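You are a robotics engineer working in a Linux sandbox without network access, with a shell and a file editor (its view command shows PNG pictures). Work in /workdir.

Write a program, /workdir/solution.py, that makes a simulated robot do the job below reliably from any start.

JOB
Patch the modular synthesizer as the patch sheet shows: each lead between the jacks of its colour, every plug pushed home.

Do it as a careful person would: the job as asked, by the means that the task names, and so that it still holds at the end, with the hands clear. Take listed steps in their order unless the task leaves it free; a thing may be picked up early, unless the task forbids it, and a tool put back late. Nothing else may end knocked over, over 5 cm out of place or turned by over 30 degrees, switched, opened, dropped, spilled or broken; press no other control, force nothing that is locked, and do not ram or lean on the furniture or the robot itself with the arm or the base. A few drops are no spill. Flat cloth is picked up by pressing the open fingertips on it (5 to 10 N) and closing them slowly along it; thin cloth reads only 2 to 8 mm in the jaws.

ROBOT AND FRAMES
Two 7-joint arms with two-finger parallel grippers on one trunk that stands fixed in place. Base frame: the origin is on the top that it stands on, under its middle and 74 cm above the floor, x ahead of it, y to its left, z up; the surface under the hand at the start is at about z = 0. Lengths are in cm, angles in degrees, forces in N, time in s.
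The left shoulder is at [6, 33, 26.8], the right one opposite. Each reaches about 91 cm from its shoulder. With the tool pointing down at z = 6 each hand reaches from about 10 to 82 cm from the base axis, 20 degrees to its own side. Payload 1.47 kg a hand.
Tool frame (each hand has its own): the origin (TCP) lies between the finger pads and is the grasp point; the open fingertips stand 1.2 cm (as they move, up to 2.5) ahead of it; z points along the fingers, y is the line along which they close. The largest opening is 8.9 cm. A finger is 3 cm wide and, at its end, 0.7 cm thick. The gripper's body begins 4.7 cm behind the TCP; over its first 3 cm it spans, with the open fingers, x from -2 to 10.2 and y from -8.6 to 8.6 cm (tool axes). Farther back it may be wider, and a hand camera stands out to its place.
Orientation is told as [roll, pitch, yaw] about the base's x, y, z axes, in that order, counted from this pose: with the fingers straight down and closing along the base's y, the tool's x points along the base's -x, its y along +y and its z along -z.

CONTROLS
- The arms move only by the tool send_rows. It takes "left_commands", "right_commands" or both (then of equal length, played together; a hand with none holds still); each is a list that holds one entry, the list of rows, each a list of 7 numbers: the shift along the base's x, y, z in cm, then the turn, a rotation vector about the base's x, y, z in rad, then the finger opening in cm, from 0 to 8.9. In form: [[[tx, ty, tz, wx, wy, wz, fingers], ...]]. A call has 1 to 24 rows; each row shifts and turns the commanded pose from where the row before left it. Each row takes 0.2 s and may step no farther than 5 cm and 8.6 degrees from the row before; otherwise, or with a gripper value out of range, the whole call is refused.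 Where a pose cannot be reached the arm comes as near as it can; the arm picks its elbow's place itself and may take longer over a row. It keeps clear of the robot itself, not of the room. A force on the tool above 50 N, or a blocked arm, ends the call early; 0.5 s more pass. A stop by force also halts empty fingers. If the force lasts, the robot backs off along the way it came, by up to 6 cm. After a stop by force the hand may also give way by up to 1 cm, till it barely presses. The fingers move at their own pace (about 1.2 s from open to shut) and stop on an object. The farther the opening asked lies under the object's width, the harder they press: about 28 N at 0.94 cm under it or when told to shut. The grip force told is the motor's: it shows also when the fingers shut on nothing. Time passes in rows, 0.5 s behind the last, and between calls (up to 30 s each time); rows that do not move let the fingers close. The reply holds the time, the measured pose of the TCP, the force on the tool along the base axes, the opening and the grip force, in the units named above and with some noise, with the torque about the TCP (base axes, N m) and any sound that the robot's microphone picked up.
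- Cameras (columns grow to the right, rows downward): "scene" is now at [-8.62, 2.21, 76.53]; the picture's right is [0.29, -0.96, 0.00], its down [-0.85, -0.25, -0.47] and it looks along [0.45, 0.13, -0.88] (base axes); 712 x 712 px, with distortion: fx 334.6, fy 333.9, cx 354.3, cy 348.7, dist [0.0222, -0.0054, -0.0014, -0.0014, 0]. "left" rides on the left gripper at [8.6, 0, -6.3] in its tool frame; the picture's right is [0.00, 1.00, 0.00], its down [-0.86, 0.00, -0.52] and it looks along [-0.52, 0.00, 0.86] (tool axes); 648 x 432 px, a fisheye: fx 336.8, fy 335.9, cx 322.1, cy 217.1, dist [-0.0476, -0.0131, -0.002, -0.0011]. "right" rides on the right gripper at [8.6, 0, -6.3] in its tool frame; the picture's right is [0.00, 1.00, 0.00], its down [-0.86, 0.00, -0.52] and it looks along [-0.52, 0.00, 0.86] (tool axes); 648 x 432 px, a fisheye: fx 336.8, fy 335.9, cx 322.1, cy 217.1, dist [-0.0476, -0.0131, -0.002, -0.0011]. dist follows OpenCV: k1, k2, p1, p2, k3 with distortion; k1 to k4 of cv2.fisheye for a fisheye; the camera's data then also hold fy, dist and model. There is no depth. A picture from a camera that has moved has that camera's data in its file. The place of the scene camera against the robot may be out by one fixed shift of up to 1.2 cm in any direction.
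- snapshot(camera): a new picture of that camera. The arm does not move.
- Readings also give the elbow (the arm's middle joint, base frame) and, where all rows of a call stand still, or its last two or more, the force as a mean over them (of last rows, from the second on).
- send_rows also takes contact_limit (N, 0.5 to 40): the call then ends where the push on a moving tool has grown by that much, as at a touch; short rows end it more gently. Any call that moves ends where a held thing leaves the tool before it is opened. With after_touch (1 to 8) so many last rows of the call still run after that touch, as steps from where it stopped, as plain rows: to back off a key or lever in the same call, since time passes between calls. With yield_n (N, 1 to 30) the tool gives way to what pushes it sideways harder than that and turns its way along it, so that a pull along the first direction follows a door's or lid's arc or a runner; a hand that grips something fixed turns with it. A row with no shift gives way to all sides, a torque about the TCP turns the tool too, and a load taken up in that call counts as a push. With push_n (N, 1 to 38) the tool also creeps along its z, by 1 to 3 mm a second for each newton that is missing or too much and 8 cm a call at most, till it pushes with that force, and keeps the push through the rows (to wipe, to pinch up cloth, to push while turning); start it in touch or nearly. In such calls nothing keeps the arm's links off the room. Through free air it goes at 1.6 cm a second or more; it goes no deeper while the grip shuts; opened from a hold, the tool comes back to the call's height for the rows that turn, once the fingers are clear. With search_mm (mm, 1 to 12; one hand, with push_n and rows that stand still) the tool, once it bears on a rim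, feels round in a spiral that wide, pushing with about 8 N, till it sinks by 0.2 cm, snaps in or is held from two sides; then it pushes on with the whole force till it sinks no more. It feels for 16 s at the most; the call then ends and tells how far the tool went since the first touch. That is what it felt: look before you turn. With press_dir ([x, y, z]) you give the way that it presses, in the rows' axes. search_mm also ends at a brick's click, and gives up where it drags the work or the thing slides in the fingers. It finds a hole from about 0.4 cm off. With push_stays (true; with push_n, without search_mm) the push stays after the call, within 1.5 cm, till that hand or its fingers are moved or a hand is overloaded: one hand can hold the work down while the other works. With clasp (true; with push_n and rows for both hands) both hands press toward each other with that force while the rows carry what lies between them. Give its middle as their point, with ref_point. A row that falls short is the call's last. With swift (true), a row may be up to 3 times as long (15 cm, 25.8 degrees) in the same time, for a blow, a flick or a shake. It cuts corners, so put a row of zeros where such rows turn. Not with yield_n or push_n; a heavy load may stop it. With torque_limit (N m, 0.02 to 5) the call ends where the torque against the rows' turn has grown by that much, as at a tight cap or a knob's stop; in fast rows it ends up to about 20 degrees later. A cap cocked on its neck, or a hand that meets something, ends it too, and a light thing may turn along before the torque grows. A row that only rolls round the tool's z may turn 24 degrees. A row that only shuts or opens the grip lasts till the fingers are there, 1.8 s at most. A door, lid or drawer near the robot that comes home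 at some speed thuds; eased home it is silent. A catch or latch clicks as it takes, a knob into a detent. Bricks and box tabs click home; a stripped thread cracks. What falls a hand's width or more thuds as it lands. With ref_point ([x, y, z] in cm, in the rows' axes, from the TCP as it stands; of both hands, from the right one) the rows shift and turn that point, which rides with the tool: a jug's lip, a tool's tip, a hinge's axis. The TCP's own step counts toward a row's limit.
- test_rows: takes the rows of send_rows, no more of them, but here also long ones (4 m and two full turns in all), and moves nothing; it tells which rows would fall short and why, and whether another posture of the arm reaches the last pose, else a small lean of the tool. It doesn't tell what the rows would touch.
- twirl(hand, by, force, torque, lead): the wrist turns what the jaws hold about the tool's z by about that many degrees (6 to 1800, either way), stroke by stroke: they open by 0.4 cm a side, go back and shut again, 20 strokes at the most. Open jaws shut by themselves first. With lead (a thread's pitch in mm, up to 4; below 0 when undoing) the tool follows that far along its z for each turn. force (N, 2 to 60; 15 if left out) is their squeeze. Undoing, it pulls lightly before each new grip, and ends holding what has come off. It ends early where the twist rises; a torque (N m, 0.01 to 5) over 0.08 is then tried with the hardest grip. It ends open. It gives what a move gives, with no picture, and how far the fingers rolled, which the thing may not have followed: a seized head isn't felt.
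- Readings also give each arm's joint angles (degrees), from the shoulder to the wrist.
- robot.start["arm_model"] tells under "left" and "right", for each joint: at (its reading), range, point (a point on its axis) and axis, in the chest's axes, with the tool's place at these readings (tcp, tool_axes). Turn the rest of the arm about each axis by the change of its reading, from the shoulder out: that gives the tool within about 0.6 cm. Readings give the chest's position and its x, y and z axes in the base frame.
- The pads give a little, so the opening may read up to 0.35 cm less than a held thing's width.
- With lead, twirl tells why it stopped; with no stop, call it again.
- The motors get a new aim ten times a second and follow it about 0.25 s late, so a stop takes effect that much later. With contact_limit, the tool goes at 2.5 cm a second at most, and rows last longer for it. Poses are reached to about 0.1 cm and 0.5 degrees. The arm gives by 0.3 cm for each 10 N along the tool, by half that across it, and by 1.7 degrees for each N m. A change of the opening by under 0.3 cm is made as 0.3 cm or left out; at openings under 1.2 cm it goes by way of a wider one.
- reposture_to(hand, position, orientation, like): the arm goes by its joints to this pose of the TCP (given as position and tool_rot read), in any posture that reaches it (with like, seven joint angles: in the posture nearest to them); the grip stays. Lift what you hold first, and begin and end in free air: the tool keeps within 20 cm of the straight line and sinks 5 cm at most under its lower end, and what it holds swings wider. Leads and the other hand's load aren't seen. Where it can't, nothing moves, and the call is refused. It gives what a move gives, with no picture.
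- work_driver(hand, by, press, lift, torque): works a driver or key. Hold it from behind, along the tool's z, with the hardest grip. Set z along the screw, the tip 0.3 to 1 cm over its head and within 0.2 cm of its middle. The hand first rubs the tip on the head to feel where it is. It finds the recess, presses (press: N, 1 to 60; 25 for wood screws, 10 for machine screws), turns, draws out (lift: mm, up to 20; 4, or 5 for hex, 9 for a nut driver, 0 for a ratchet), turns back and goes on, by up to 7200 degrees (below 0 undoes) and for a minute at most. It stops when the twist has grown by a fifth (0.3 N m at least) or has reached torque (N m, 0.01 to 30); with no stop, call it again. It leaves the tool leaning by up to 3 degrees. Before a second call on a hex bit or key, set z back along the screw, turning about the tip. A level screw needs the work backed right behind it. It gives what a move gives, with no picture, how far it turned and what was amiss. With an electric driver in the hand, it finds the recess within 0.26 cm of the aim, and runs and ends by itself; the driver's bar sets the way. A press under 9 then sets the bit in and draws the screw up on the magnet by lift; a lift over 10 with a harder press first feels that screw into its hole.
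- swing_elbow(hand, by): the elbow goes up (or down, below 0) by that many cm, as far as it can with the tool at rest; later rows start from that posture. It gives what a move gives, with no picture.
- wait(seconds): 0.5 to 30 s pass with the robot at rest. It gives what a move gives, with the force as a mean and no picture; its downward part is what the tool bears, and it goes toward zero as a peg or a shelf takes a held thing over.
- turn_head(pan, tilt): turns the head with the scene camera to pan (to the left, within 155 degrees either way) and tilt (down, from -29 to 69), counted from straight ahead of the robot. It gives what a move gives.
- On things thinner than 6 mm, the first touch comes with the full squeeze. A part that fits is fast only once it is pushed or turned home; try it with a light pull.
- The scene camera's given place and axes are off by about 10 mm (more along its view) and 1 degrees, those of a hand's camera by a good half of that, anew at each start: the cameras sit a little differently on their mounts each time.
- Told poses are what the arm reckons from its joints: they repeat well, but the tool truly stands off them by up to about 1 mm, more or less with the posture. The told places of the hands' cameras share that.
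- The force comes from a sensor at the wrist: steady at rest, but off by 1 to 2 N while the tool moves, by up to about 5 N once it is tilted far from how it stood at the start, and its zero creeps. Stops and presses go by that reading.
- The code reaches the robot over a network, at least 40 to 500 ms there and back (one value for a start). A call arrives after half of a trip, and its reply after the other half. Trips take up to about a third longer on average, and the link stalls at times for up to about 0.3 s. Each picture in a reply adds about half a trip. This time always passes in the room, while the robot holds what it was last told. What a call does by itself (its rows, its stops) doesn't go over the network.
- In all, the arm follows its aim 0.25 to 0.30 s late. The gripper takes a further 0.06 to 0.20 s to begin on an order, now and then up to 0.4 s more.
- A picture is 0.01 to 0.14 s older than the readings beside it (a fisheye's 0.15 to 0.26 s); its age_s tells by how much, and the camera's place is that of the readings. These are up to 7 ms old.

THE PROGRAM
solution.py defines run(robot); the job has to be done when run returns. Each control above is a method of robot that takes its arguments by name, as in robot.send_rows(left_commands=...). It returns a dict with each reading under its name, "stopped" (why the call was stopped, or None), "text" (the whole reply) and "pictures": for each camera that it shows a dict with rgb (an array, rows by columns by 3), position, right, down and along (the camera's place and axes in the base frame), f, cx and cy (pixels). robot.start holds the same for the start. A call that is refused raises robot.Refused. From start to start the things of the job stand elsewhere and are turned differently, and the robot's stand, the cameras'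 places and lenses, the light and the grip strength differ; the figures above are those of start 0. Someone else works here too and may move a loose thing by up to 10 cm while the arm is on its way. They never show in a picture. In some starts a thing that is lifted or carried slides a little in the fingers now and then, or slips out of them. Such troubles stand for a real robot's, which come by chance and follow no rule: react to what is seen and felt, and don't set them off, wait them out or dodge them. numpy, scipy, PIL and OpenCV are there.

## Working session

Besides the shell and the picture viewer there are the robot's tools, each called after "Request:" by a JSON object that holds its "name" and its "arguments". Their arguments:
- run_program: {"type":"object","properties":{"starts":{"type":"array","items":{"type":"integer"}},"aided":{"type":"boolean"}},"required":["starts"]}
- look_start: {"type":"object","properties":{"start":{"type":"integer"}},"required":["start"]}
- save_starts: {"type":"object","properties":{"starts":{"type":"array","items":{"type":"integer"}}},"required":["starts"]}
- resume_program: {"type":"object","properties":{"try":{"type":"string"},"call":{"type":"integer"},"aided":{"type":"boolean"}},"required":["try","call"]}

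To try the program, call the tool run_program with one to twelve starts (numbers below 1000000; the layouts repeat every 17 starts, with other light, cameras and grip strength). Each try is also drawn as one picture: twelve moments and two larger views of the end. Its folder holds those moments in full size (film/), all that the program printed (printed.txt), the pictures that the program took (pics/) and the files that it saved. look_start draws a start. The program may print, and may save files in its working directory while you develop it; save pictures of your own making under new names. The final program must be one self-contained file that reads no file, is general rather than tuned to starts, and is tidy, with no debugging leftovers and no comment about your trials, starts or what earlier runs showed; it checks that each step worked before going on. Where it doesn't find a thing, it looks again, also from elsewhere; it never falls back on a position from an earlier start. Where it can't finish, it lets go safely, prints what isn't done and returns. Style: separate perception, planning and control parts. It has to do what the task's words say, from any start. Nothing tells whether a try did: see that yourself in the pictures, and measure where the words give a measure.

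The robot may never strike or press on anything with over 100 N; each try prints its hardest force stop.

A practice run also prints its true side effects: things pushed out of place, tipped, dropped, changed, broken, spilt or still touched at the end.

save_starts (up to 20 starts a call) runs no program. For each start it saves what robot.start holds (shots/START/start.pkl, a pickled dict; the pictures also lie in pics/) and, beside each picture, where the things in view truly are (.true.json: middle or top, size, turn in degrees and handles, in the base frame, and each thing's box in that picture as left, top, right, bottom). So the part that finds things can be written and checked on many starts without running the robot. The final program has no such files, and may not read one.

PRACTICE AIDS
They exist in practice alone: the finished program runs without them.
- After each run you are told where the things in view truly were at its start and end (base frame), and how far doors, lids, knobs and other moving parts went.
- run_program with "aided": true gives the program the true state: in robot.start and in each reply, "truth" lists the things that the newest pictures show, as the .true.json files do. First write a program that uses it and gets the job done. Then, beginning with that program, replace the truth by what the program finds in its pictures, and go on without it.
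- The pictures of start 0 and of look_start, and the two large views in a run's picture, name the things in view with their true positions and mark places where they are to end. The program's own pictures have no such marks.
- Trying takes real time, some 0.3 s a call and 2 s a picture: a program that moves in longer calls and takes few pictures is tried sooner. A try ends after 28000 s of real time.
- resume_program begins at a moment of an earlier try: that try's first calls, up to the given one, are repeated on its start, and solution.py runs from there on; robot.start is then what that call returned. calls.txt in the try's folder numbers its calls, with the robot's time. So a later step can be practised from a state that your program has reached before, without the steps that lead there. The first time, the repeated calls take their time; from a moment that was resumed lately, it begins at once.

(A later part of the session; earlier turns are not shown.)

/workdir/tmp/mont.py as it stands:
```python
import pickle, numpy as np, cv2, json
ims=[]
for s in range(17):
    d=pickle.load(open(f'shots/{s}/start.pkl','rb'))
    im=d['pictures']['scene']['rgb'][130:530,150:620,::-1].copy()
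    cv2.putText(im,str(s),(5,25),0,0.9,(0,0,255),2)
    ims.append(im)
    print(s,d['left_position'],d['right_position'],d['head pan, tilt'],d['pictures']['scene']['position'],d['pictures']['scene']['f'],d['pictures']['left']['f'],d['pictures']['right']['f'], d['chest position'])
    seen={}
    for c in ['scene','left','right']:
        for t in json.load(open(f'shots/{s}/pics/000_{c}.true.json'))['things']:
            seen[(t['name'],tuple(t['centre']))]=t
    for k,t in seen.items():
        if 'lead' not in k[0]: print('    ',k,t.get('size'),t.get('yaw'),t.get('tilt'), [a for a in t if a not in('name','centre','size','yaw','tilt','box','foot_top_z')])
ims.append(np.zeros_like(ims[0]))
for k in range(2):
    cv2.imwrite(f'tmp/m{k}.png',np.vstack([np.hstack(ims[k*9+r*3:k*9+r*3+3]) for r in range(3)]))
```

```bash
cd /workdir; cat src/c_plan.py
```

```text
# =============================================================================
# Planning
# =============================================================================

class ArmModel:
    """An arm's kinematics, and the joint motion that follows a row of poses."""

    # For each ball on the arm, from the wrist to the stand: its link, how far along that it is, and its radius.
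    LINK_BALLS = (np.repeat(np.arange(4), (6, 3, 5, 7)), np.concatenate([np.linspace(0, 1, n) for n in (6, 3, 5, 7)]),
                  np.repeat([6.5, 7.0, 7.5, 6.3], (6, 3, 5, 7)))

    def __init__(self, start, hand):
        model = start["arm_model"][hand]
        chest, axes = np.array(start["chest position"]), np.array(start["chest axes"])
        self.side = SIDE[hand]
        self.zero, self.limits = np.array(model["at"]), np.array(model["range"])
        self.points = np.array(model["point"]) @ axes + chest
        self.axes = np.array([unit(axis) for axis in np.array(model["axis"]) @ axes])
        self.tcp = np.array(model["tcp"]) @ axes + chest
        self.tool = Rotation.from_matrix((np.array(model["tool_axes"]) @ axes).T).as_matrix()

    def forward(self, joints):
        """The tool's place and axes, and a point and the axis of each joint."""
        turns = Rotation.from_rotvec(self.axes * np.radians(joints - self.zero)[:, None]).as_matrix()
        spin, shift = np.eye(3), np.zeros(3)
        points, axes = np.zeros((7, 3)), np.zeros((7, 3))
        for i in range(7):
            points[i], axes[i] = spin @ self.points[i] + shift, spin @ self.axes[i]
            spin = spin @ turns[i]
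            shift = points[i] - spin @ self.points[i]
        return spin @ self.tcp + shift, spin @ self.tool, points, axes

    def reach(self, pose, joints, locked=(), steps=12):
        """The nearest joint angles that give the pose, or None."""
        goal = tool_axes(pose)
        low, high = self.limits[:, 0] + 1.0, self.limits[:, 1] - 1.0
        for _ in range(steps):
            place, tool, points, axes = self.forward(joints)
            off = goal @ tool.T
            twist = 0.5 * np.array([off[2, 1] - off[1, 2], off[0, 2] - off[2, 0], off[1, 0] - off[0, 1]])
            error = np.r_[pose[:3] - place, 20.0 * twist]
            if np.linalg.norm(error) < 0.1:
                return joints
            jacobian = np.r_[np.cross(axes, place - points).T, 20.0 * axes.T]
            jacobian[:, list(locked)] = 0.0
            for _ in range(2):
                step = jacobian.T @ np.linalg.solve(jacobian @ jacobian.T + np.eye(6), error)
                jacobian[:, ((joints <= low) & (step < 0)) | ((joints >= high) & (step > 0))] = 0.0
            step *= min(1.0, 0.25 / (np.abs(step).max() + 1e-9))
            joints = np.clip(joints + np.degrees(step), low, high)
        return None

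    def balls(self, joints, shape):
        """Balls (x, y, z, radius) that cover the hand, the forearm, the rest of the arm and the motors beside that."""
        place, tool, points, axes = self.forward(joints)
        shoulder, elbow, wrist = points[1], points[3], points[5]
        bend = wrist + 0.65 * axes[4] * ((elbow - wrist) @ axes[4])
        corners = np.array([wrist, bend, elbow, shoulder, shoulder * [1.0, 1.0, 0.0]])
        link, share, radius = self.LINK_BALLS
        arm = np.column_stack([corners[link] + share[:, None] * (corners[link + 1] - corners[link]), radius])
        motors = arm[link == 2] - 6.0 * self.side * np.c_[np.linspace(axes[3], axes[1], 5), np.zeros(5)]
        return np.column_stack([shape[:, :3] @ tool.T + place, shape[:, 3]]), arm[link < 2], arm[link >= 2], motors


def hand_balls(opening, held=None):
    """Balls (x, y, z, radius) in the tool frame that cover a hand and its plug, whose tail is the last."""
    half, knuckle = opening / 2, 4.5 + 0.31 * opening
    one_side = [(x, half + 0.35, z, 0.35) for x in (-1.15, 0.0, 1.15) for z in (2.08, 1.2)]
    one_side += [(x, half + 0.65, z, 0.7) for x in (-0.85, 0.85) for z in (0.2, -1.0)]
    one_side += [(0.0, half + 1.0, -2.3, 1.6), (0.0, (half + 1.0 + knuckle) / 2, -3.4, 1.6),
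                 (0.0, knuckle, -4.4, 1.7), (0.0, 3.0, -6.9, 2.5), (0.0, 2.1, -10.0, 3.3),
                 (-4.3, 0.6, -9.8, 1.9), (-4.3, 0.6, -11.0, 1.9)]
    one_side += [(x, 1.25, z, 0.4) for x, z in ((9.75, -5.7), (10.9, -7.75), (7.7, -7.05), (8.85, -9.0))]
    balls = one_side + [(x, -y, z, r) for x, y, z, r in one_side]
    balls += [(0.0, 0.0, -6.9, 2.5), (9.3, 0.0, -7.4, 1.7), (6.8, 0.0, -9.0, 1.6), (4.5, 0.0, -9.8, 1.6),
              (0.0, 0.0, -14.0, 4.3), (0.0, 0.0, -18.0, 4.6), (0.0, -5.3, -17.0, 1.8),
              (0.0, 0.0, -22.0, 5.0), (0.0, 0.0, -26.0, 5.3)]
    if held is not None:
        balls += [(*held.behind(-0.9), 0.5), (*held.behind(0.4), 0.6), (*held.behind(BARREL + TAIL), 0.3)]
    return np.array(balls)


class Room:
    """What the arms have to keep clear of, as boxes."""

    def __init__(self):
        self.boxes = {}
        self.put("table", [40.0, 0.0, -10.0], np.eye(3), [100.0, 200.0, 10.0])
        self.put("mast", [-2.0, 0.0, 35.0], np.eye(3), [6.0, 5.0, 35.0])
        self.put("head", [-5.0, 1.0, 76.0], np.eye(3), [9.0, 9.0, 8.0])

    def put(self, name, middle, axes, half):
        self.boxes[name] = (np.asarray(middle, float), axes, np.asarray(half, float))

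    @contextlib.contextmanager
    def having(self, name, *box):
        self.put(name, *box)
        try:
            yield
        finally:
            del self.boxes[name]

    def put_synth(self, panel, filled):
        axes = turn(panel.yaw)
        self.boxes = {name: box for name, box in self.boxes.items() if name not in JACKS}
        self.put("case", panel.point(2.6, 0.0, -PANEL_HEIGHT / 2), axes, [7.1, 18.0, PANEL_HEIGHT / 2])
        for column in range(6):
            self.put(f"knob {column}", panel.knob(column), axes, [1.1, 1.1, KNOB_HEIGHT + 0.3])
        for jack in filled:
            self.put(jack, panel.jack(jack), axes, [BARREL_R, BARREL_R, BARREL + TAIL + 0.5])

    def put_sheet(self, sheet):
        width, height = SHEET_SIZE
        axes = np.c_[sheet.back, sheet.right, sheet.up]
        self.put("sheet", sheet.point(0.0, height / 2) + 4.0 * sheet.back, axes, [5.0, width / 2 + 1, height / 2 + 1])
        self.put("wall", sheet.foot + 40.0 * heading(0.0), np.eye(3), [20.0, 200.0, 150.0])

    def clearance(self, balls, without=()):
        middles, axes, halves = (np.array(part) for part in
                                 zip(*(box for name, box in self.boxes.items() if name not in without)))
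        beyond = np.abs((balls[None, :, :3] - middles[:, None]) @ axes) - halves[:, None]
        distance = np.linalg.norm(np.maximum(beyond, 0.0), axis=2) + np.minimum(beyond.max(axis=2), 0.0)
        return distance.min(axis=0) - balls[:, 3]


def sampled(starts, ways, speed=4.0):
    """Poses, one a row, that lead each hand through its waypoints in step with the other."""
    poses = {hand: [starts[hand]] for hand in ways}
    legs = len(next(iter(ways.values())))
    for leg in range(legs):
        moves = {hand: ways[hand][leg] - poses[hand][-1] for hand in ways}
        rows = max(max(np.linalg.norm(m[:3]) / speed, np.linalg.norm(m[3:]) / 8.2) for m in moves.values())
        steps = np.ones(max(1, int(np.ceil(rows))))
        if rows > 2.5:
            steps = np.r_[[0.3, 0.7] if leg == 0 else [1.0], steps[2:], [0.7, 0.3] if leg == legs - 1 else [1.0]]
        for hand in ways:
            poses[hand] += list(poses[hand][-1] + np.outer(np.cumsum(steps) / steps.sum(), moves[hand]))
    return poses


def calmed(poses):
    """The poses averaged over the time of one swing of a hanging lead, so that it is left without any."""
    padded = np.pad(poses, ((4, 4), (0, 0)), "edge")
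    return list(np.mean([padded[k:len(padded) - 4 + k] for k in range(5)], axis=0))


def gaps(balls, others):
    return (cdist(balls[:, :3], others[:, :3]) - others[:, 3]).min(axis=1) - balls[:, 3]


class HandState:
    def __init__(self, pose, joints, opening, held):
        self.pose, self.joints, self.opening, self.held = pose, joints, opening, held
        self.shape = hand_balls(max(opening, 2 * BARREL_R), held)


def changed(state, hand, **changes):
    now = {name: getattr(state[hand], name) for name in ("pose", "joints", "opening", "held")}
    return {**state, hand: HandState(**{**now, **changes})}


class Planner:
    """Tries motions out on the arms' models. A state maps each hand to a HandState."""

    SPAN = 23.0  # how far apart the tails of a lead's plugs may be with slack in its cable

    def __init__(self, start):
        self.models = {hand: ArmModel(start, hand) for hand in HANDS}
        self.room = Room()
        self.anchor = None  # the tail of the plug that is home, while the lead's other plug is not

    def clearances(self, state, joints, moving, without=()):
        parts = {hand: self.models[hand].balls(joints[hand], state[hand].shape) for hand in HANDS}
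        found = []
        for hand in moving:
            tool, forearm, rest, motors = parts[hand]
            outer, other = np.r_[tool, forearm], np.vstack(parts[OTHER[hand]])
            found += [self.room.clearance(outer, without), gaps(tool, rest), gaps(np.r_[outer, motors], other) - 1.0]
        tails = [parts[hand][0][-1, :3] for hand in HANDS if state[hand].held] + [self.anchor]
        if len(tails) > 1 and tails[1] is not None:
            found.append([self.SPAN - np.linalg.norm(tails[0] - tails[1])])
        return np.concatenate(found)

    def fits(self, hand_state, pose, without=()):
        """Whether the hand itself has room at a pose."""
        balls = np.c_[hand_state.shape[:, :3] @ tool_axes(pose).T + pose[:3], hand_state.shape[:, 3]]
        return self.room.clearance(balls, without).min() >= 0.0

    def trial(self, state, ways, margin=0.0, without=()):
        """The state after the ways, or None if they are not free. What is tight at first may stay as tight."""
        poses = sampled({hand: state[hand].pose for hand in ways}, ways, 3.0)
        joints = {hand: state[hand].joints for hand in HANDS}
        needed = np.minimum(self.clearances(state, joints, ways, without) - 0.3, margin)
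        for row in range(1, len(next(iter(poses.values())))):
            for hand in ways:
                joints[hand] = self.models[hand].reach(poses[hand][row], joints[hand])
                if joints[hand] is None:
                    return None
            if np.any(self.clearances(state, joints, ways, without) < needed):
                return None
        for hand in ways:
            state = changed(state, hand, pose=ways[hand][-1], joints=joints[hand])
        return state

    def upright(self, hand, pose, locked=(2,)):
        """Joint angles for a pose with the elbow over the line from shoulder to wrist, or None."""
        model = self.models[hand]
        out = bearing(pose[:3] - 24.0 * tool_axes(pose)[:, 2] - model.points[0])
        guess = [-SIDE[hand] * out, 0.0, 0.0, 100.0, 0.0, 70.0, -SIDE[hand] * wrapped(out - pose[3] - 180.0)]
        return model.reach(pose, np.clip(guess, *model.limits.T), locked, steps=40)

    def promising(self, state, goals):
        """Whether the hands could be at the goals at all."""
        if not all(self.fits(state[hand], goal) for hand, goal in goals.items()):
            return False
        joints = {hand: self.upright(hand, goals[hand], ()) if hand in goals else state[hand].joints for hand in HANDS}
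        return all(each is not None for each in joints.values()) and self.clearances(state, joints, goals).min() > -3.0

    def swing(self, state, hand, pose):
        """The state with the arm upright at a pose, if it can turn its joints straight there."""
        goal = self.upright(hand, pose)
        if goal is None:
            return None
        joints = {each: state[each].joints for each in HANDS}
        for joints[hand] in np.linspace(joints[hand], goal, 20)[1:]:
            if self.clearances(state, joints, [hand]).min() < 3.0:
                return None
        return changed(state, hand, pose=pose, joints=goal)

    def elbow_rise(self, state, hand):
        """How far the elbow has room to go up with the hand at rest."""
        joints = {each: state[each].joints for each in HANDS}
        needed = np.minimum(self.clearances(state, joints, [hand]) - 0.3, 1.5)
        joints[hand] = self.upright(hand, state[hand].pose)
        if joints[hand] is None or np.any(self.clearances(state, joints, [hand]) < needed):
            return 0.0
        now, raised = (self.models[hand].forward(each)[2][3, 2] for each in (state[hand].joints, joints[hand]))
        return raised - now

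    def wound(self, state, hand, goal):
        """The goal, with its yaw counted the way round that the wrist can turn."""
        base, now = self.models[hand].points[0], state[hand]
        swing = wrapped(bearing(goal[:3] - base) - bearing(now.pose[:3] - base))
        options = wrapped(goal[3] - now.pose[3]) + np.array([0.0, -360.0, 360.0])
        wrist = now.joints[6] + SIDE[hand] * (options - swing)
        return np.r_[goal[:3], now.pose[3] + options[np.abs(wrist).argmin()], goal[4]]

    def routes(self, state, goals):
        """Ways to the goals, the simplest first."""
        starts = {hand: state[hand].pose for hand in goals}

        def over(hand, rise):
            height = max(starts[hand][2], goals[hand][2]) + rise
            return [np.r_[pose[:2], height, pose[3:]] for pose in (starts[hand], goals[hand])] + [goals[hand]]

        yield {hand: [goals[hand]] for hand in goals}
        for rise in (0.0, 6.0, 14.0):
            yield {hand: over(hand, rise) for hand in goals}
        for ahead, aside in ((8.0, 0.0), (0.0, 8.0), (0.0, 22.0)):
            yield {hand: [shifted((starts[hand] + goals[hand]) / 2, [ahead, SIDE[hand] * aside, 4.0]), goals[hand]]
                   for hand in goals}
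        if len(goals) == 2:
            for rise, first in itertools.product((0.0, 12.0), HANDS):
                second = OTHER[first]
                yield {first: over(first, rise) + [goals[first]] * 3, second: [starts[second]] * 3 + over(second, rise)}

    def route(self, state, goals, then=lambda after: True):
        """A free way to the goals after which `then` holds, and the state after it; or None."""
        if not self.promising(state, goals):
            return None
        goals = {hand: self.wound(state, hand, goal) for hand, goal in goals.items()}
        for margin in (1.5, 0.2):
            for ways in self.routes(state, goals):
                after = self.trial(state, ways, margin)
                if after:
                    return (ways, after) if then(after) else None
        return None

    def approach(self, state, hand, pose, then=lambda after: True):
        """As route, for an empty hand that may first swing to a pose higher up: (that pose or None, ways)."""
        found = self.route(state, {hand: pose}, then)
        if found:
            return None, found[0]
        high = backed(np.r_[pose[:2], max(pose[2] + 6.0, 24.0), pose[3], pose[4] / 2], 8.0)
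        swung = self.swing(state, hand, high)
        found = swung and self.route(swung, {hand: pose}, then)
        return (high, found[0]) if found else None


# ---- Grips and poses --------------------------------------------------------

STAGE_HEIGHT, PICK_HEIGHT, HANG_HEIGHT, HANG_DROP = 7.0, 5.0, 46.5, 30.8
PICK_OPENING, TAKE_OPENING, RELEASE_OPENING = 2.5, 3.2, 2.2
CABLE_GRIPS = np.array([[0.0, 0.0, 1.2], [0.0, 0.0, 1.75], [-0.8, 0.0, 1.6], [0.8, 0.0, 1.6]])
ROCK, STAND_GAP = 5.0, 8.5
TAKE_LEANS = np.array([55.0, 40.0, 70.0, 25.0, 85.0])
LEANS = (15.0, 30.0, 0.0, 45.0, -15.0, 60.0, -30.0, 80.0, -50.0, 100.0, 125.0, 150.0)


def slanted(slant):
    cos, sin, _ = heading(slant)
    return np.array([sin, 0.0, cos])


def standoff(grip):
    """How far the barrel's front stands ahead of the fingers."""
    return min((grip.front - corner) @ grip.way for corner in (HEEL, TOE))


def is_usable(grip):
    """Whether a plug that is held so can be plugged in."""
    return (15.0 < grip.slant < 42.0 and 0.0 < standoff(grip) < 1.7
            and (grip.front - HEEL) @ slanted(grip.slant + 90.0) > 0.2)


def upright_grip(slant=32.0):
    """The grip on a plug that hangs or stands, with its cable clear of the gripper's body."""
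    way, start = slanted(slant), np.array([-0.2, 0.0, TOE[2]])
    return Plug(start + way * ((TOE - start) @ way + 0.6), way)


def lying_grip(slant):
    """The grip on a lying plug when the lower corner of the fingertips is just off the ground."""
    corner, up = (HEEL, slanted(slant + 90.0)) if slant > 0 else (TOE, slanted(slant - 90.0))
    return Plug(corner + np.interp(abs(slant), (30.0, 90.0), (2.1, 2.8)) * slanted(slant) + 0.43 * up, slanted(slant))


def lean_along(plug, yaw):
    return np.degrees(np.arctan2(-plug.way @ heading(yaw), -plug.way[2]))


def grasp_pose(plug, grip, yaw):
    """The pose at a yaw in which a plug lies in the fingers as the grip tells."""
    return pose_with(grip.front, plug.squeezed(heading(yaw + 90.0)).front, yaw, lean_along(plug, yaw) - grip.slant)


def pick_pose(plug, grip):
    return grasp_pose(plug, grip, bearing(-plug.way * np.sign(grip.slant)))


def over_jack(grip, place, height, lean):
    """The pose with the held plug upright, its tip so high over a place, and the hand leaning that way."""
    return pose_with(grip.tip, place + height * UP, 180.0 + lean, -grip.slant)


def backed(pose, distance):
    return shifted(pose, -distance * tool_axes(pose)[:, 2])


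def viewing(mount, target, yaw, pitch, distance):
    """The pose in which a hand camera sees the target a little above its picture's middle."""
    return pose_with(mount.place + distance * unit(mount.axes[2] - 0.15 * mount.axes[1]), target, yaw, pitch)


def waiting(hand, panel):
    """Where an empty hand is out of the other's way, and ready to take a hanging plug."""
    return np.array([34.0, panel.middle[1] + (12.0 if hand == "left" else -55.0), 32.0, 180.0 + 45.0 * SIDE[hand], -15.0])


def viewpoints(plug, yaw):
    """Two poses from which a hanging plug shows before it is taken at this yaw."""
    pose, back, aside = grasp_pose(Plug(plug.front, -UP), upright_grip(), yaw), -heading(yaw), heading(yaw + 90.0)
    return [shifted(pose, 7.0 * back + 5.0 * aside + 6.0 * UP), shifted(pose, 5.0 * back - 5.0 * aside + 5.0 * UP)]


def search_offsets(yaw):
    """Places round a jack to try the pin at, reaching farthest where the grip is known least."""
    cells = [(0.2 * (along + 0.5 * (across % 2)), 0.17 * across) for along in range(-3, 4) for across in range(-1, 2)]
    cells.sort(key=lambda cell: np.hypot(cell[0], 2.2 * cell[1]))
    return [along * heading(yaw) + across * heading(yaw + 90.0) for along, across in cells[:13]]


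# ---- Plans for the steps of the job -----------------------------------------

def chosen(plans, failures):
    """One of the plans, another one after each failure; None if there is none."""
    plans = list(itertools.islice(plans, failures + 1))
    return plans[failures % len(plans)] if plans else None


def lead_order(patch):
    """The colours so ordered that no plug stands behind a jack, where the hand is, when that is filled."""
    def blocked(order):
        turn_of = {jack: place for place, colour in enumerate(order) for jack in patch[colour]}
        return sum(turn_of[column, 0] < turn_of.get((column, 1), -1) for column, row in turn_of if row == 0)

    return min(itertools.permutations(sorted(patch)), key=blocked)


def pick_plans(planner, state, plugs, panel):
    """Ways to pick up one of the plugs, those with a usable grip first: (hand, plug, grip, approach)."""
    for slant, plug in itertools.product((30.0, 36.0, 40.0, 60.0, 90.0, -90.0), plugs):
        grip = lying_grip(slant)
        for hand in sorted(HANDS, key=lambda hand: SIDE[hand] * (panel.middle[1] - plug.front[1])):
            ready, pose = changed(state, hand, opening=PICK_OPENING), pick_pose(plug, grip)
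            approach = planner.fits(ready[hand], pose) and planner.approach(
                ready, hand, shifted(pose, PICK_HEIGHT * UP),
                lambda after: planner.trial(after, {hand: [shifted(after[hand].pose, -PICK_HEIGHT * UP)]}))
            if approach:
                yield hand, plug, grip, approach
                break


def hang_plans(planner, state, holder, panel):
    """Ways to lift a lead clear and hold it up beside the synthesizer: (ways, state after them)."""
    now = state[holder].pose
    for (ahead, aside), yaw in itertools.product(((33.0, 33.0), (38.0, 30.0), (29.0, 36.0)), (160.0, 210.0, 120.0, 185.0)):
        goal = planner.wound(state, holder, np.array([ahead, panel.middle[1] - aside, HANG_HEIGHT, yaw, 0.0]))
        if not planner.promising(state, {holder: goal}):
            continue
        for lifted_at, turned in itertools.product((30.0, 37.0), (0.5, 0.8, 0.2)):
            lifted = np.r_[max(now[0], lifted_at), now[1], HANG_HEIGHT, now[3] + turned * (goal[3] - now[3]), 0.0]
            after = planner.trial(state, {holder: [lifted, goal]}, 1.0)
            if after:
                yield {holder: [lifted, goal]}, after
                break


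def free_plug(pose, grip):
    """The plug that should hang from a hand at this pose."""
    return Plug(pose[:3] + 4.0 * np.sign(grip.slant) * heading(pose[3]) - HANG_DROP * UP, -UP)


def hanging_cable(room, plug):
    return room.having("cable", plug.behind(BARREL) + 10.0 * UP, np.eye(3), [0.8, 0.8, 14.0])


def reach_for(planner, state, taker, plug, yaw):
    """The opening for taking a hanging plug at a yaw and the way to it, with the hand under its cable; or None."""
    lean = lean_along(plug, yaw)
    grip = upright_grip(np.clip(33.0 + lean, 33.0, 39.0))
    opening = TAKE_OPENING + 3.5 * abs(plug.way @ heading(yaw + 90.0))
    step = 4.5 * heading(yaw)
    found = lean < 12.0 and planner.route(
        changed(state, taker, opening=opening), {taker: shifted(grasp_pose(plug, grip, yaw), -step)},
        lambda after: planner.trial(after, {taker: [shifted(after[taker].pose, step)]}, 0.5, ["cable"]))
    return (opening, found[0][taker] + [shifted(found[1][taker].pose, step)]) if found else None


def sighting_plan(planner, state, taker, plug):
    """The yaw at which a hanging plug can be seen and then taken, and the approach to the first look; or None."""
    state = changed(state, taker, opening=TAKE_OPENING)
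    with hanging_cable(planner.room, plug):
        for yaw in 180.0 + SIDE[taker] * TAKE_LEANS:
            first, second = viewpoints(plug, yaw)
            approach = planner.approach(state, taker, first, lambda seeing: planner.route(
                seeing, {taker: second}, lambda after: reach_for(planner, after, taker, plug, yaw)))
            if approach:
                return yaw, approach
    return None


def take_plan(planner, state, taker, plug, yaw):
    """As reach_for, at the nearest yaw that suits how the plug hangs."""
    with hanging_cable(planner.room, plug):
        yaws = sorted(180.0 + SIDE[taker] * TAKE_LEANS, key=lambda other: abs(other - yaw))
        return next(filter(None, (reach_for(planner, state, taker, plug, other) for other in yaws)), None)


def insertion_plans(planner, state, hand, place):
    """Ways that bring the held plug over a jack, and the lead's other plug along if that is held too."""
    grip, partner = state[hand].held, OTHER[hand]
    depth = STAGE_HEIGHT + PIN - max(0.0, 0.5 - standoff(grip))

    def goes_home(after):
        home = shifted(after[hand].pose, -depth * UP)
        return planner.trial(changed(after, hand, held=None, opening=RELEASE_OPENING), {hand: [home, backed(home, 5.0)]})

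    released = changed(state, hand, held=None, opening=RELEASE_OPENING)[hand]
    for lean in LEANS:
        goals = [{hand: over_jack(grip, place, STAGE_HEIGHT, SIDE[hand] * lean)}]
        rocked = pose_with(grip.tip, place + (STAGE_HEIGHT - depth + 0.4) * UP, goals[0][hand][3], -grip.slant - ROCK)
        if not (planner.fits(released, shifted(goals[0][hand], -depth * UP)) and planner.fits(released, rocked)):
            continue
        if state[partner].held:
            goals = [{**goals[0], partner: over_jack(state[partner].held, place + 17.0 * heading(SIDE[partner] * way),
                                                     10.0, SIDE[partner] * outward)}
                     for way, outward in ((90.0, 30.0), (90.0, 50.0), (110.0, 65.0), (70.0, 15.0))]
        found = next(filter(None, (planner.route(state, each, goes_home) for each in goals)), None)
        if found:
            yield found[0]


def unplug_plan(planner, state, hand, jack, place):
    """The pose in which to grip a plug that is home, and the approach to it; or None."""
    state = changed(state, hand, opening=RELEASE_OPENING)
    for lean in LEANS:
        pose = grasp_pose(Plug(place, -UP), upright_grip(), 180.0 + SIDE[hand] * lean)
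        approach = planner.fits(state[hand], pose, [jack]) and planner.approach(
            state, hand, backed(pose, 7.0),
            lambda after: planner.trial(after, {hand: [backed(after[hand].pose, -7.0)]}, without=[jack]))
        if approach:
            return pose, approach
    return None


def stand_gap(planner, points):
    """How near the points come to the axis of an arm's stand."""
    return cdist(points[:, :2], [model.points[0, :2] for model in planner.models.values()]).min()


def drawing_arc(cable, station, panel):
    """Places that take a point of a cable over the line between its tails and behind it, with some slack left."""
    span, along = np.linalg.norm(cable[-1] - cable[0]), unit(cable[-1] - cable[0])
    near, far = station - 4.0, CABLE - station - 4.0
    aside = max(0.0, (span ** 2 + near ** 2 - far ** 2) / (2 * span))
    back = np.cross(UP, along) * np.sign(np.cross(UP, along) @ heading(panel.yaw))
    return [cable[0] + aside * along + np.sqrt(max(near ** 2 - aside ** 2, 0.0)) * (cos * back + sin * UP)
            for cos, sin, _ in map(heading, (110.0, 70.0, 30.0))]


def met_by_fingers(points, radius, pose, opening):
    """Whether any of the balls gets between the fingers, and whether any gets under them, on their way to a pose."""
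    along, across, ahead = ((points - pose[:3]) @ tool_axes(pose)).T
    outside, beyond = np.maximum(np.abs(along) - TOE[0], ahead - TOE[2]), np.abs(across) - opening / 2
    return np.any((outside < 0.0) & (beyond < 0.0)), np.any((outside < radius + 0.1) & (np.abs(beyond - 0.45) < 0.6 + radius))


def pinches(cable, others):
    """Ways to set the fingers over a cable: (cable from its nearer end, station, grip, pose, opening).

    Those come first that are far along the cable, hold it deep and meet no other cable."""
    def dense(*cables):
        return np.vstack([part for each in cables for part in (each, (each[1:] + each[:-1]) / 2)])

    own, rest, found = dense(cable), dense(*others, cable[:0]), []
    plugs = np.array([each[end] + rise * UP for each in (cable, *others) for end in (0, -1) for rise in range(-3, 2)])
    for grip, askew, pitch, opening, cable, station in itertools.product(
            CABLE_GRIPS, (0.0, -25.0, 25.0), (-25.0, -10.0, -40.0), (3.2, 2.2), (cable, cable[::-1]), range(7, 15)):
        way = unit(cable[station + 2] - cable[station - 2])
        pose = pose_with(grip, cable[station], bearing(way) + askew, pitch)
        if not (abs(way @ tool_axes(pose)[:, 2]) > 0.85 or met_by_fingers(own, 0.25, pose, opening)[1]
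                or any(met_by_fingers(plugs, BARREL_R, pose, opening))):
            cost = np.dot(met_by_fingers(rest, 0.25, pose, opening), (7.0, 1.5)) + 3.0 * grip[2] - min(station, 13)
            found.append((cost, (cable, station, grip, pose, opening)))
    return [pinch for _, pinch in sorted(found, key=lambda item: item[0])]


def drawing_plans(planner, state, cable, others, panel):
    """Ways to draw a cable back from the arm's stand: (hand, opening, way to it, poses from the grip on)."""
    for (cable, station, grip, pose, opening), hand in itertools.product(pinches(cable, others), HANDS):
        swing = wrapped(bearing(cable[-1] - cable[0]) - pose[3])
        arc = list(zip([cable[station], *drawing_arc(cable, station, panel)], (0.0, 0.4, 0.7, 1.0)))

        def pull(yaw):
            return [pose_with(grip, point, yaw + swing * share, pose[4]) for point, share in arc]

        def can_pull(after):
            poses = pull(after[hand].pose[3])
            return planner.trial(after, {hand: poses + [backed(poses[-1], 13.0)]})

        ready = changed(state, hand, opening=opening)
        found = (stand_gap(planner, pose[None]) > 10.3 and all(planner.fits(ready[hand], each) for each in pull(pose[3]))
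                 and planner.promising(ready, {hand: pose}) and planner.route(ready, {hand: backed(pose, 7.0)}, can_pull))
        if found:
            yield hand, opening, found[0][hand], pull(found[1][hand].pose[3])


def widest_opening(planner, state, hand):
    """How far a hand has room to open where it is."""
    joints = {each: state[each].joints for each in HANDS}
    return next((opening for opening in (7.0, 5.5, 4.0)
                 if planner.clearances(changed(state, hand, opening=opening), joints, [hand]).min() > 0.0), 2.2)
```

```bash
cd /workdir; cat src/d_ctrl.py; cat dev/hook.py; cat dev/faults.py
```

```text
# =============================================================================
# Control
# =============================================================================

class Arms:
    """Moves the two arms, keeps their readings and takes pictures."""

    def __init__(self, robot, planner):
        self.robot, self.planner = robot, planner
        self.readings = robot.start
        self.opening = {hand: min(8.9, robot.start[hand + "_gripper_width"]) for hand in HANDS}
        self.held = {hand: None for hand in HANDS}
        self.yaw = {hand: 0.0 for hand in HANDS}
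        self.mounts = {hand: Mount.told(robot.start["pictures"][hand], *self.frame(hand)) for hand in HANDS}
        self.gains = {camera: np.ones(3) for camera in (*HANDS, "scene")}
        self.sounds = []

    def reading(self, hand, name):
        return np.array(self.readings[f"{hand}_{name}"], float)

    def frame(self, hand):
        angles = Rotation.from_euler("xyz", self.reading(hand, "tool_rot"), degrees=True)
        return self.reading(hand, "position"), angles.as_matrix() * [-1.0, 1.0, -1.0]

    def pose(self, hand):
        _, pitch, yaw = self.reading(hand, "tool_rot")
        return np.r_[self.reading(hand, "position"), self.yaw[hand] + wrapped(yaw - self.yaw[hand]), pitch]

    def state(self):
        return {hand: HandState(self.pose(hand), self.reading(hand, "joint angles"), self.opening[hand], self.held[hand])
                for hand in HANDS}

    def plug(self, hand):
        """The held plug in the base frame."""
        return self.held[hand].in_base(*self.frame(hand))

    def heard(self, sound, since):
        return any(sound in line for line in self.sounds[since:])

    def note(self, reply):
        """Keeps a call's readings and tells why it was stopped, if it was."""
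        self.readings = reply
        self.sounds += [line for line in reply["text"].splitlines() if line.startswith("heard")]
        for hand in HANDS:
            if self.held[hand] and self.reading(hand, "gripper_width") < 0.2:
                self.held[hand] = None
                raise Mishap(f"the plug slipped out of the {hand} hand")
        return reply["stopped"]

    def wait(self, seconds):
        self.note(self.robot.wait(seconds=seconds))

    def row(self, hand, shift=(0.0, 0.0, 0.0), spin=(0.0, 0.0, 0.0)):
        return [*shift, *spin, self.opening[hand]]

    def send(self, rows, **options):
        commands = {hand + "_commands": [np.asarray(some, float).tolist()] for hand, some in rows.items()}
        try:
            return self.note(self.robot.send_rows(**commands, **options))
        except self.robot.Refused as refusal:
            raise Mishap(f"a move was refused: {refusal}") from None

    def nudge(self, hand, shift):
        rows = int(np.linalg.norm(shift) / 1.5) + 1
        stopped = self.send({hand: [self.row(hand, shift / rows)] * rows + [self.row(hand)]})
        if stopped:
            raise Mishap(stopped)

    def touch(self, hand, shift, step, force):
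        """Moves slowly till the hand meets something; tells if it did."""
        rows = int(np.ceil(np.linalg.norm(shift) / step))
        return self.send({hand: [self.row(hand, shift / rows)] * rows}, contact_limit=force) is not None

    def rock(self, hand, pivot):
        """Pitches the hand to and fro about a point."""
        step = np.radians(ROCK / 2) * self.frame(hand)[1][:, 1]
        rows = [self.row(hand, spin=share * step) for share in (1, 1, -1, -1, -1, -1, 1, 1, 0)]
        stopped = self.send({hand: rows}, ref_point=(pivot - self.reading(hand, "position")).tolist())
        if stopped:
            raise Mishap(stopped)

    def fingers(self, hand, opening):
        self.opening[hand], self.held[hand] = opening, None
        self.send({hand: [self.row(hand)]})
        return self.reading(hand, "gripper_width")

    def follow(self, ways, speed=4.0, still=1, calm=False, **options):
        """Leads the hands through waypoints and lets them come to rest."""
        starts = {hand: self.pose(hand) for hand in ways}
        poses = {hand: calmed(some) if calm else some for hand, some in sampled(starts, ways, speed).items()}
        rows = {}
        for hand, some in poses.items():
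            axes = [self.frame(hand)[1]] + [tool_axes(pose) for pose in some[1:]]
            spins = [spin_between(a, b) for a, b in zip(axes, axes[1:])]
            spins[0] *= min(1.0, 0.149 / (np.linalg.norm(spins[0]) + 1e-9))
            rows[hand] = [self.row(hand, (b - a)[:3], spin) for a, b, spin in zip(some, some[1:], spins)]
            rows[hand] += [self.row(hand)] * still
        for first in range(0, len(next(iter(rows.values()))), 24):
            stopped = self.send({hand: some[first:first + 24] for hand, some in rows.items()}, **options)
            self.yaw.update({hand: some[:first + 25][-1][3] for hand, some in poses.items()})
            if stopped:
                raise Mishap(stopped)
        for hand, some in poses.items():
            off = self.pose(hand) - some[-1]
            if np.linalg.norm(off[:3]) > 1.5 or np.abs(off[3:]).max() > 5.0:
                raise Mishap(f"the {hand} hand did not get where it should")

    def in_reach(self, hand, poses):
        """Whether the robot itself tells that a hand can go through the poses."""
        poses = [self.pose(hand), *poses]
        halves = [(a, (a + b) / 2, b) for a, b in zip(poses, poses[1:])]
        rows = [self.row(hand, (b - a)[:3], spin_between(tool_axes(a), tool_axes(b)))
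                for leg in halves for a, b in zip(leg, leg[1:])]
        try:
            return "short" not in self.robot.test_rows(**{hand + "_commands": [np.array(rows).tolist()]})["text"]
        except self.robot.Refused:
            return False

    def lead(self, hand, poses, speed=4.0, still=1, **options):
        """Leads one hand through poses that are known to be free and near in yaw."""
        yaw = self.pose(hand)[3]
        poses = [np.r_[pose[:3], yaw + wrapped(pose[3] - yaw), pose[4]] for pose in poses]
        self.follow({hand: poses}, speed, still, **options)

    def go(self, **goals):
        """Takes the hands to poses by a free way; tells if there was one."""
        found = self.planner.route(self.state(), goals)
        if found:
            self.follow(found[0])
        return found is not None

    def swing(self, hand, pose):
        """Takes an empty hand to a pose by its joints, so that the arm ends upright; tells if it could."""
        after = self.planner.swing(self.state(), hand, pose)
        if after is None:
            return False
        try:
            stopped = self.note(self.robot.reposture_to(
                hand=hand, position=pose[:3].tolist(), orientation=[0.0, float(pose[4]), float(wrapped(pose[3]))],
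                like=after[hand].joints.tolist()))
        except self.robot.Refused:
            return False
        self.yaw[hand] = pose[3]
        if stopped:
            raise Mishap(stopped)
        return True

    def raise_elbows(self, hands):
        for hand in hands:
            rise = self.planner.elbow_rise(self.state(), hand)
            if rise > 2.0:
                try:
                    self.note(self.robot.swing_elbow(hand=hand, by=float(rise)))
                except self.robot.Refused:
                    pass

    def bring(self, hand, pose):
        """Takes an empty hand to a pose in free air, upright if it can; tells if it got there."""
        return self.swing(hand, pose) or self.go(**{hand: pose})

    def approach(self, hand, opening, plan):
        high, ways = plan
        if high is not None and not self.swing(hand, high):
            raise Mishap(f"the {hand} arm could not change its posture")
        self.opening[hand] = opening
        self.follow(ways)

    def look(self, camera):
        picture = self.robot.snapshot(camera=camera)["pictures"][camera]
        if camera == "scene":
            return View(picture, self.gains[camera])
        return View(picture, self.gains[camera], self.mounts[camera], self.frame(camera))




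# ---- development only: log every call and the program's own estimates
import pickle as _pk, time as _tm, traceback as _tb, functools as _ft
np.set_printoptions(precision=2, suppress=True, linewidth=200)
class _Logged:
    def __init__(s, robot):
        s._r = robot; s.Refused = robot.Refused; s.start = robot.start; s.log = []; s.truth = robot.start.get('truth')
        s._add('start', {}, robot.start); s.t = robot.start.get('t', 0); s.n = 0; s.notes = []
    def _add(s, name, kw, rep):
        d = dict(rep)
        if 'pictures' in d: d['pictures'] = {c: {k: v for k, v in p.items() if k != 'rgb'} for c, p in d['pictures'].items()}
        s.log.append((name, kw, d))
    def __getattr__(s, name):
        f = getattr(s._r, name)
        def call(**kw):
            s.n += 1
            try: rep = f(**kw)
            except s.Refused as e:
                s.log.append((name, kw, {'refused': str(e)})); raise
            s._add(name, kw, rep); s.t = rep.get('t', s.t)
            if rep.get('truth') is not None: s.truth = rep['truth']
            return rep
        return call
def _plain(x):
    if isinstance(x, Plug): return ('Plug', x.front, x.way)
    if isinstance(x, Panel): return ('Panel', x.middle, x.yaw)
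    if isinstance(x, Sheet): return ('Sheet', x.foot, x.yaw)
    if isinstance(x, Mount): return ('Mount', x.place, x.axes)
    if isinstance(x, (list, tuple)): return type(x)(_plain(y) for y in x)
    if isinstance(x, dict): return {k: _plain(v) for k, v in x.items()}
    if x is None or isinstance(x, (str, int, float, np.ndarray, np.generic)): return x
    return type(x).__name__
_A = []
def _traced(name, f):
    @_ft.wraps(f)
    def g(*a, **k):
        if a and isinstance(a[0], (Scout, Skills)) and not _A: _A.append(a[0].arms)
        note = dict(name=name, args=_plain(a), n0=_R.n, t0=_R.t); _R.notes.append(note)
        try: out = f(*a, **k); note['out'] = _plain(out); return out
        except Exception as e: note['error'] = repr(e); raise
        finally:
            note.update(n1=_R.n, t1=_R.t)
            if _A: note.update(held=_plain(_A[0].held), mounts=_plain(_A[0].mounts), gains=dict(_A[0].gains))
    return g
for _c in (Scout, Skills):
    for _n, _f in list(vars(_c).items()):
        if callable(_f) and not _n.startswith('_') and not isinstance(_f, staticmethod): setattr(_c, _n, _traced(_n, _f))
for _n in ('find_lying', 'find_hanging', 'triangulate', 'barrel_ends', 'modules_agree', 'stands_in', 'fit_panel', 'find_sheet', 'find_panel'):
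    if _n in globals(): globals()[_n] = _traced(_n, globals()[_n])
_run = run
def run(robot):
    global _R
    _R = _Logged(robot)
    try: _run(_R)
    finally:
        _pk.dump(_R.log, open('log.pkl', 'wb')); _pk.dump(_R.notes, open('notes.pkl', 'wb')); print('cpu', round(_tm.process_time(), 1), 't', _R.t)


# ---- development only: my own deliberate faults, to exercise the recovery steps
_KINDS = ['lift', 'second', 'badgrip', 'hung', 'carry_a', 'slide', 'carry_b', 'panel']
_F = dict(plan={}, armed=None)
def _drop(arms, hand):
    print('  [injected drop]', hand, arms.pose(hand), 'call', _R.n)
    arms.robot.send_rows(**{hand + '_commands': [[[0, 0, 0, 0, 0, 0, 3.0]]]})
    rep = arms.robot.send_rows(**{hand + '_commands': [[[0, 0, 0, 0, 0, 0, 0.0]]]})
    print('  [width after]', rep[hand + '_gripper_width'])
    return arms.note(rep)
_send = Arms.send
def _faulty_send(self, rows, **options):
    a = _F['armed']
    n = len(next(iter(rows.values())))
    if a and n >= 5 and self.held[a[0]]:
        _F['armed'] = None
        k = max(1, int(a[1] * n))
        for h in rows: self.yaw[h] = self.pose(h)[3]
        _send(self, {h: r[:k] for h, r in rows.items()}, **options)
        for h in rows: self.yaw[h] += np.degrees(sum(r[5] for r in rows[h][:k]))
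        _drop(self, a[0])
        return 'injected'
    return _send(self, rows, **options)
Arms.send = _faulty_send
def _due(colour, *kinds):
    k = _F['plan'].get(colour)
    if k in kinds:
        print('  [inject]', colour, k, 'call', _R.n); del _F['plan'][colour]; return k
_toe, _sight, _insert = Skills.take_other_end, Skills.sight, Skills.insert
def _f_toe(self, holder, colour, failures):
    if _due(colour, 'lift'): _F['armed'] = (holder, _rng.uniform(0.35, 0.9))
    _toe(self, holder, colour, failures)
    if _due(colour, 'badgrip'): self.tries[HANDS[_rng.integers(2)]] = 3
def _f_sight(self, taker, colour, plug, yaw):
    if _due(colour, 'hung'): _drop(self.arms, OTHER[taker])
    return _sight(self, taker, colour, plug, yaw)
def _f_insert(self, hand, colour, jack):
    both = all(self.arms.held.values())
    if both and _due(colour, 'carry_a'): _F['armed'] = (hand, _rng.uniform(0.4, 0.95))
    if both and _due(colour, 'carry_b'): _F['armed'] = (OTHER[hand], _rng.uniform(0.4, 0.95))
    if not both and _due(colour, 'second'): _F['armed'] = (hand, _rng.uniform(0.3, 0.9))
    if both and _due(colour, 'slide'):
        g = self.arms.held[hand]; mid = g.behind(1.8); way = slanted(g.slant + _rng.choice([-6.0, 6.0]))
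        self.arms.held[hand] = Plug(mid + (1.8 + _rng.choice([-0.3, 0.3])) * way, way)
    if both and _due(colour, 'panel'):
        p = self.scout.panel; self.scout.place_synth(Panel(p.middle + 3.0 * heading(_rng.uniform(0, 360)), p.yaw + _rng.choice([-5.0, 5.0])))
    return _insert(self, hand, colour, jack)
Skills.take_other_end, Skills.sight, Skills.insert = _f_toe, _f_sight, _f_insert
_run2 = run
def run(robot):
    global _rng
    _rng = np.random.default_rng(int(robot.start['pictures']['scene']['rgb'].sum()) % 100000)
    for c, k in zip(_rng.permutation(list(COLOURS))[:3], _rng.permutation(_KINDS)): _F['plan'][str(c)] = str(k)
    print('faults', _F['plan'])
    _run2(robot)
```

```bash
cd /workdir; ls runs | tr '\n' ' '; echo; ls runs/030_start73/pics | tail -12; ls runs/037_start5/pics | tail -14; cat dev/calls.py; cat dev/mont.py; cat dev/resume.py
```

```text
002_start1 003_start3 004_start14 005_start3 006_start3 007_start3 009_start3 010_start3 011_start3 012_start3 013_start0 013_start1 013_start14 013_start2 013_start4 013_start5 014_start3 014_start5 015_start2 015_start4 015_start7 015_start9 016_start18 016_start2 016_start27 016_start30 016_start40 016_start50 017_start27 018_start27 019_start27 020_start40 021_start40 022_start40 023_start40 024_start52 024_start55 024_start59 024_start61 024_start63 024_start64 025_start40 026_start52 027_start68 027_start70 027_start71 027_start73 027_start74 027_start75 027_start77 027_start79 027_start82 027_start83 027_start84 028_start73 029_start73 030_start73 031_start73 032_start73 033_start74 034_start70 035_start70 036_start52 037_start0 037_start1 037_start10 037_start12 037_start13 037_start15 037_start2 037_start3 037_start4 037_start5 037_start7 037_start8 
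386_left.json
386_left.png
388_left.json
388_left.png
390_left.json
390_left.png
392_left.json
392_left.png
394_left.json
394_left.png
396_left.json
396_left.png
593_right.json
593_right.png
595_right.json
595_right.png
600_right.json
600_right.png
633_left.json
633_left.png
636_left.json
636_left.png
639_left.json
639_left.png
642_left.json
642_left.png
import sys,pickle,numpy as np
sys.path.insert(0,'/workdir/dev'); from data import frame
np.set_printoptions(precision=2,suppress=True,linewidth=250)
run,h,lo,hi=sys.argv[1],sys.argv[2],int(sys.argv[3]),int(sys.argv[4])
log=pickle.load(open(run+'/log.pkl','rb')); notes=pickle.load(open(run+'/notes.pkl','rb'))
for i,(n,kw,d) in enumerate(log):
    if not lo<=i<=hi: continue
    if n=='snapshot': print(i,'snap',kw['camera'],[(t['name'],t['centre'],t['yaw'],t['tilt']) for t in d.get('truth') or [] if t['name'].endswith('plug') and t['centre'][2]>1.3]); continue
    if 'left_position' not in d: print(i,n,d.get('text',d)); continue
    ns=sorted([x for x in notes if x.get('n1',1e9)<i and 'held' in x],key=lambda x:x['n1']); held=ns[-1]['held'][h] if ns else None
    p,R=frame(d,h); tip=p+R@(held[1]+1.45*held[2]) if held else p
    rows=np.array(kw.get(h+'_commands',[[[0]*7]])[0])
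    print(i,'%.1f'%d['t'],n[:4],len(rows),rows[:,:3].sum(0),'tip' if held else 'tcp',tip,d[h+'_tool_rot'],'F',d[h+'_ft_force'],'w',d[h+'_gripper_width'],(d['stopped'] or '')[:70],[l for l in d['text'].split('\n') if l.startswith('heard')] or '')
import sys,cv2,numpy as np
# mont.py out cols scale files...
out,cols,sc=sys.argv[1],int(sys.argv[2]),float(sys.argv[3])
ims=[]
for f in sys.argv[4:]:
    crop=None
    if '@' in f: f,c=f.split('@'); crop=list(map(int,c.split(',')))
    im=cv2.imread(f)
    if crop: im=im[crop[1]:crop[3],crop[0]:crop[2]]
    im=cv2.resize(im,None,fx=sc,fy=sc,interpolation=cv2.INTER_CUBIC if sc>1 else cv2.INTER_AREA)
    cv2.putText(im,f.split('/')[-1][:-4],(5,18),0,0.6,(0,255,255),2); ims.append(im)
H=max(i.shape[0] for i in ims);W=max(i.shape[1] for i in ims)
ims=[np.pad(i,((0,H-i.shape[0]),(0,W-i.shape[1]),(0,0))) for i in ims]
while len(ims)%cols: ims.append(np.zeros_like(ims[0]))
cv2.imwrite(out,np.vstack([np.hstack(ims[i:i+cols]) for i in range(0,len(ims),cols)]))
"""resume.py RUN CALL experiment.py: builds solution.py = src + restore(robot) + experiment + hook."""
import sys,pickle,base64,numpy as np
run,call,exp=sys.argv[1],int(sys.argv[2]),sys.argv[3]
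log=pickle.load(open(run+'/log.pkl','rb')); notes=pickle.load(open(run+'/notes.pkl','rb'))
def pl(x):
    if isinstance(x,np.ndarray): return x.tolist()
    if isinstance(x,np.generic): return x.item()
    if isinstance(x,(list,tuple)): return type(x)(pl(y) for y in x)
    if isinstance(x,dict): return {k:pl(v) for k,v in x.items()}
    return x
st={k:v for k,v in log[0][2].items() if k not in('truth','text')}
done=[n for n in notes if n.get('n1',1e9)<=call]; last=max([n for n in done if 'held' in n],key=lambda n:(n['n1'],-n['n0']))
panel=[n for n in done if n['name']=='place_synth'][-1]['args'][1]; sheet=[n for n in done if n['name']=='find_sheet' and n.get('out')][-1]['out']
patch=[n for n in done if n['name']=='read_sheet'][-1]['out']; seated={}
for n in notes:
    if n['name']=='insert' and 'error' not in n and n['n1']-2<=call: seated[n['args'][3]]=n['args'][2]
    if n['name']=='unplug' and n['n1']<=call: seated.pop(n['args'][3],None)
opening={}
for nm,kw,d in log[:call+1]:
    for h in('left','right'):
        if h+'_commands' in kw: opening[h]=kw[h+'_commands'][0][-1][6]
data=pl(dict(start=st,held=last['held'],mounts=last['mounts'],gains=last['gains'],panel=panel,sheet=sheet,patch=patch,seated=seated,opening=opening))
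src=''.join(open(f'/workdir/src/{p}.py').read() for p in('a_head','b_see','c_plan','d_ctrl','e_job'))
src+='\n\nimport pickle,base64\n_DATA=pickle.loads(base64.b64decode(%r))\n'%base64.b64encode(pickle.dumps(data))
src+='''
def restore(robot):
    robot.start=_DATA['start']; job=Job(robot); a=job.arms; a.readings=robot.wait(seconds=0.5); A=np.array
    a.opening.update(_DATA['opening'])
    for h in HANDS:
        a.mounts[h]=Mount(*map(A,_DATA['mounts'][h][1:])); a.gains[h]=A(_DATA['gains'][h]); g=_DATA['held'][h]; a.held[h]=g and Plug(*g[1:]); a.yaw[h]=a.reading(h,'tool_rot')[2]
    job.scout.seated.update(_DATA['seated']); job.scout.place_synth(Panel(*_DATA['panel'][1:])); job.planner.room.put_sheet(Sheet(*_DATA['sheet'][1:])); job.patch=_DATA['patch']
    return job
def show(a,h,tag=''):
    r=a.readings; print(tag,r['t'],r[h+'_position'],r[h+'_tool_rot'],'F',r[h+'_ft_force'],'M',r[h+'_moment'],r[h+'_gripper_width'],(r['stopped'] or '')[:60],[l for l in r['text'].splitlines() if l.startswith('heard')] or '')
def plugs(robot,a,h,c):
    a.look(h); print([(t['centre'],t['tilt']) for t in robot.truth if t['name']==c+' plug'])
'''
open('/workdir/solution.py','w').write(src+open(exp).read()+open('/workdir/dev/hook.py').read())
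```

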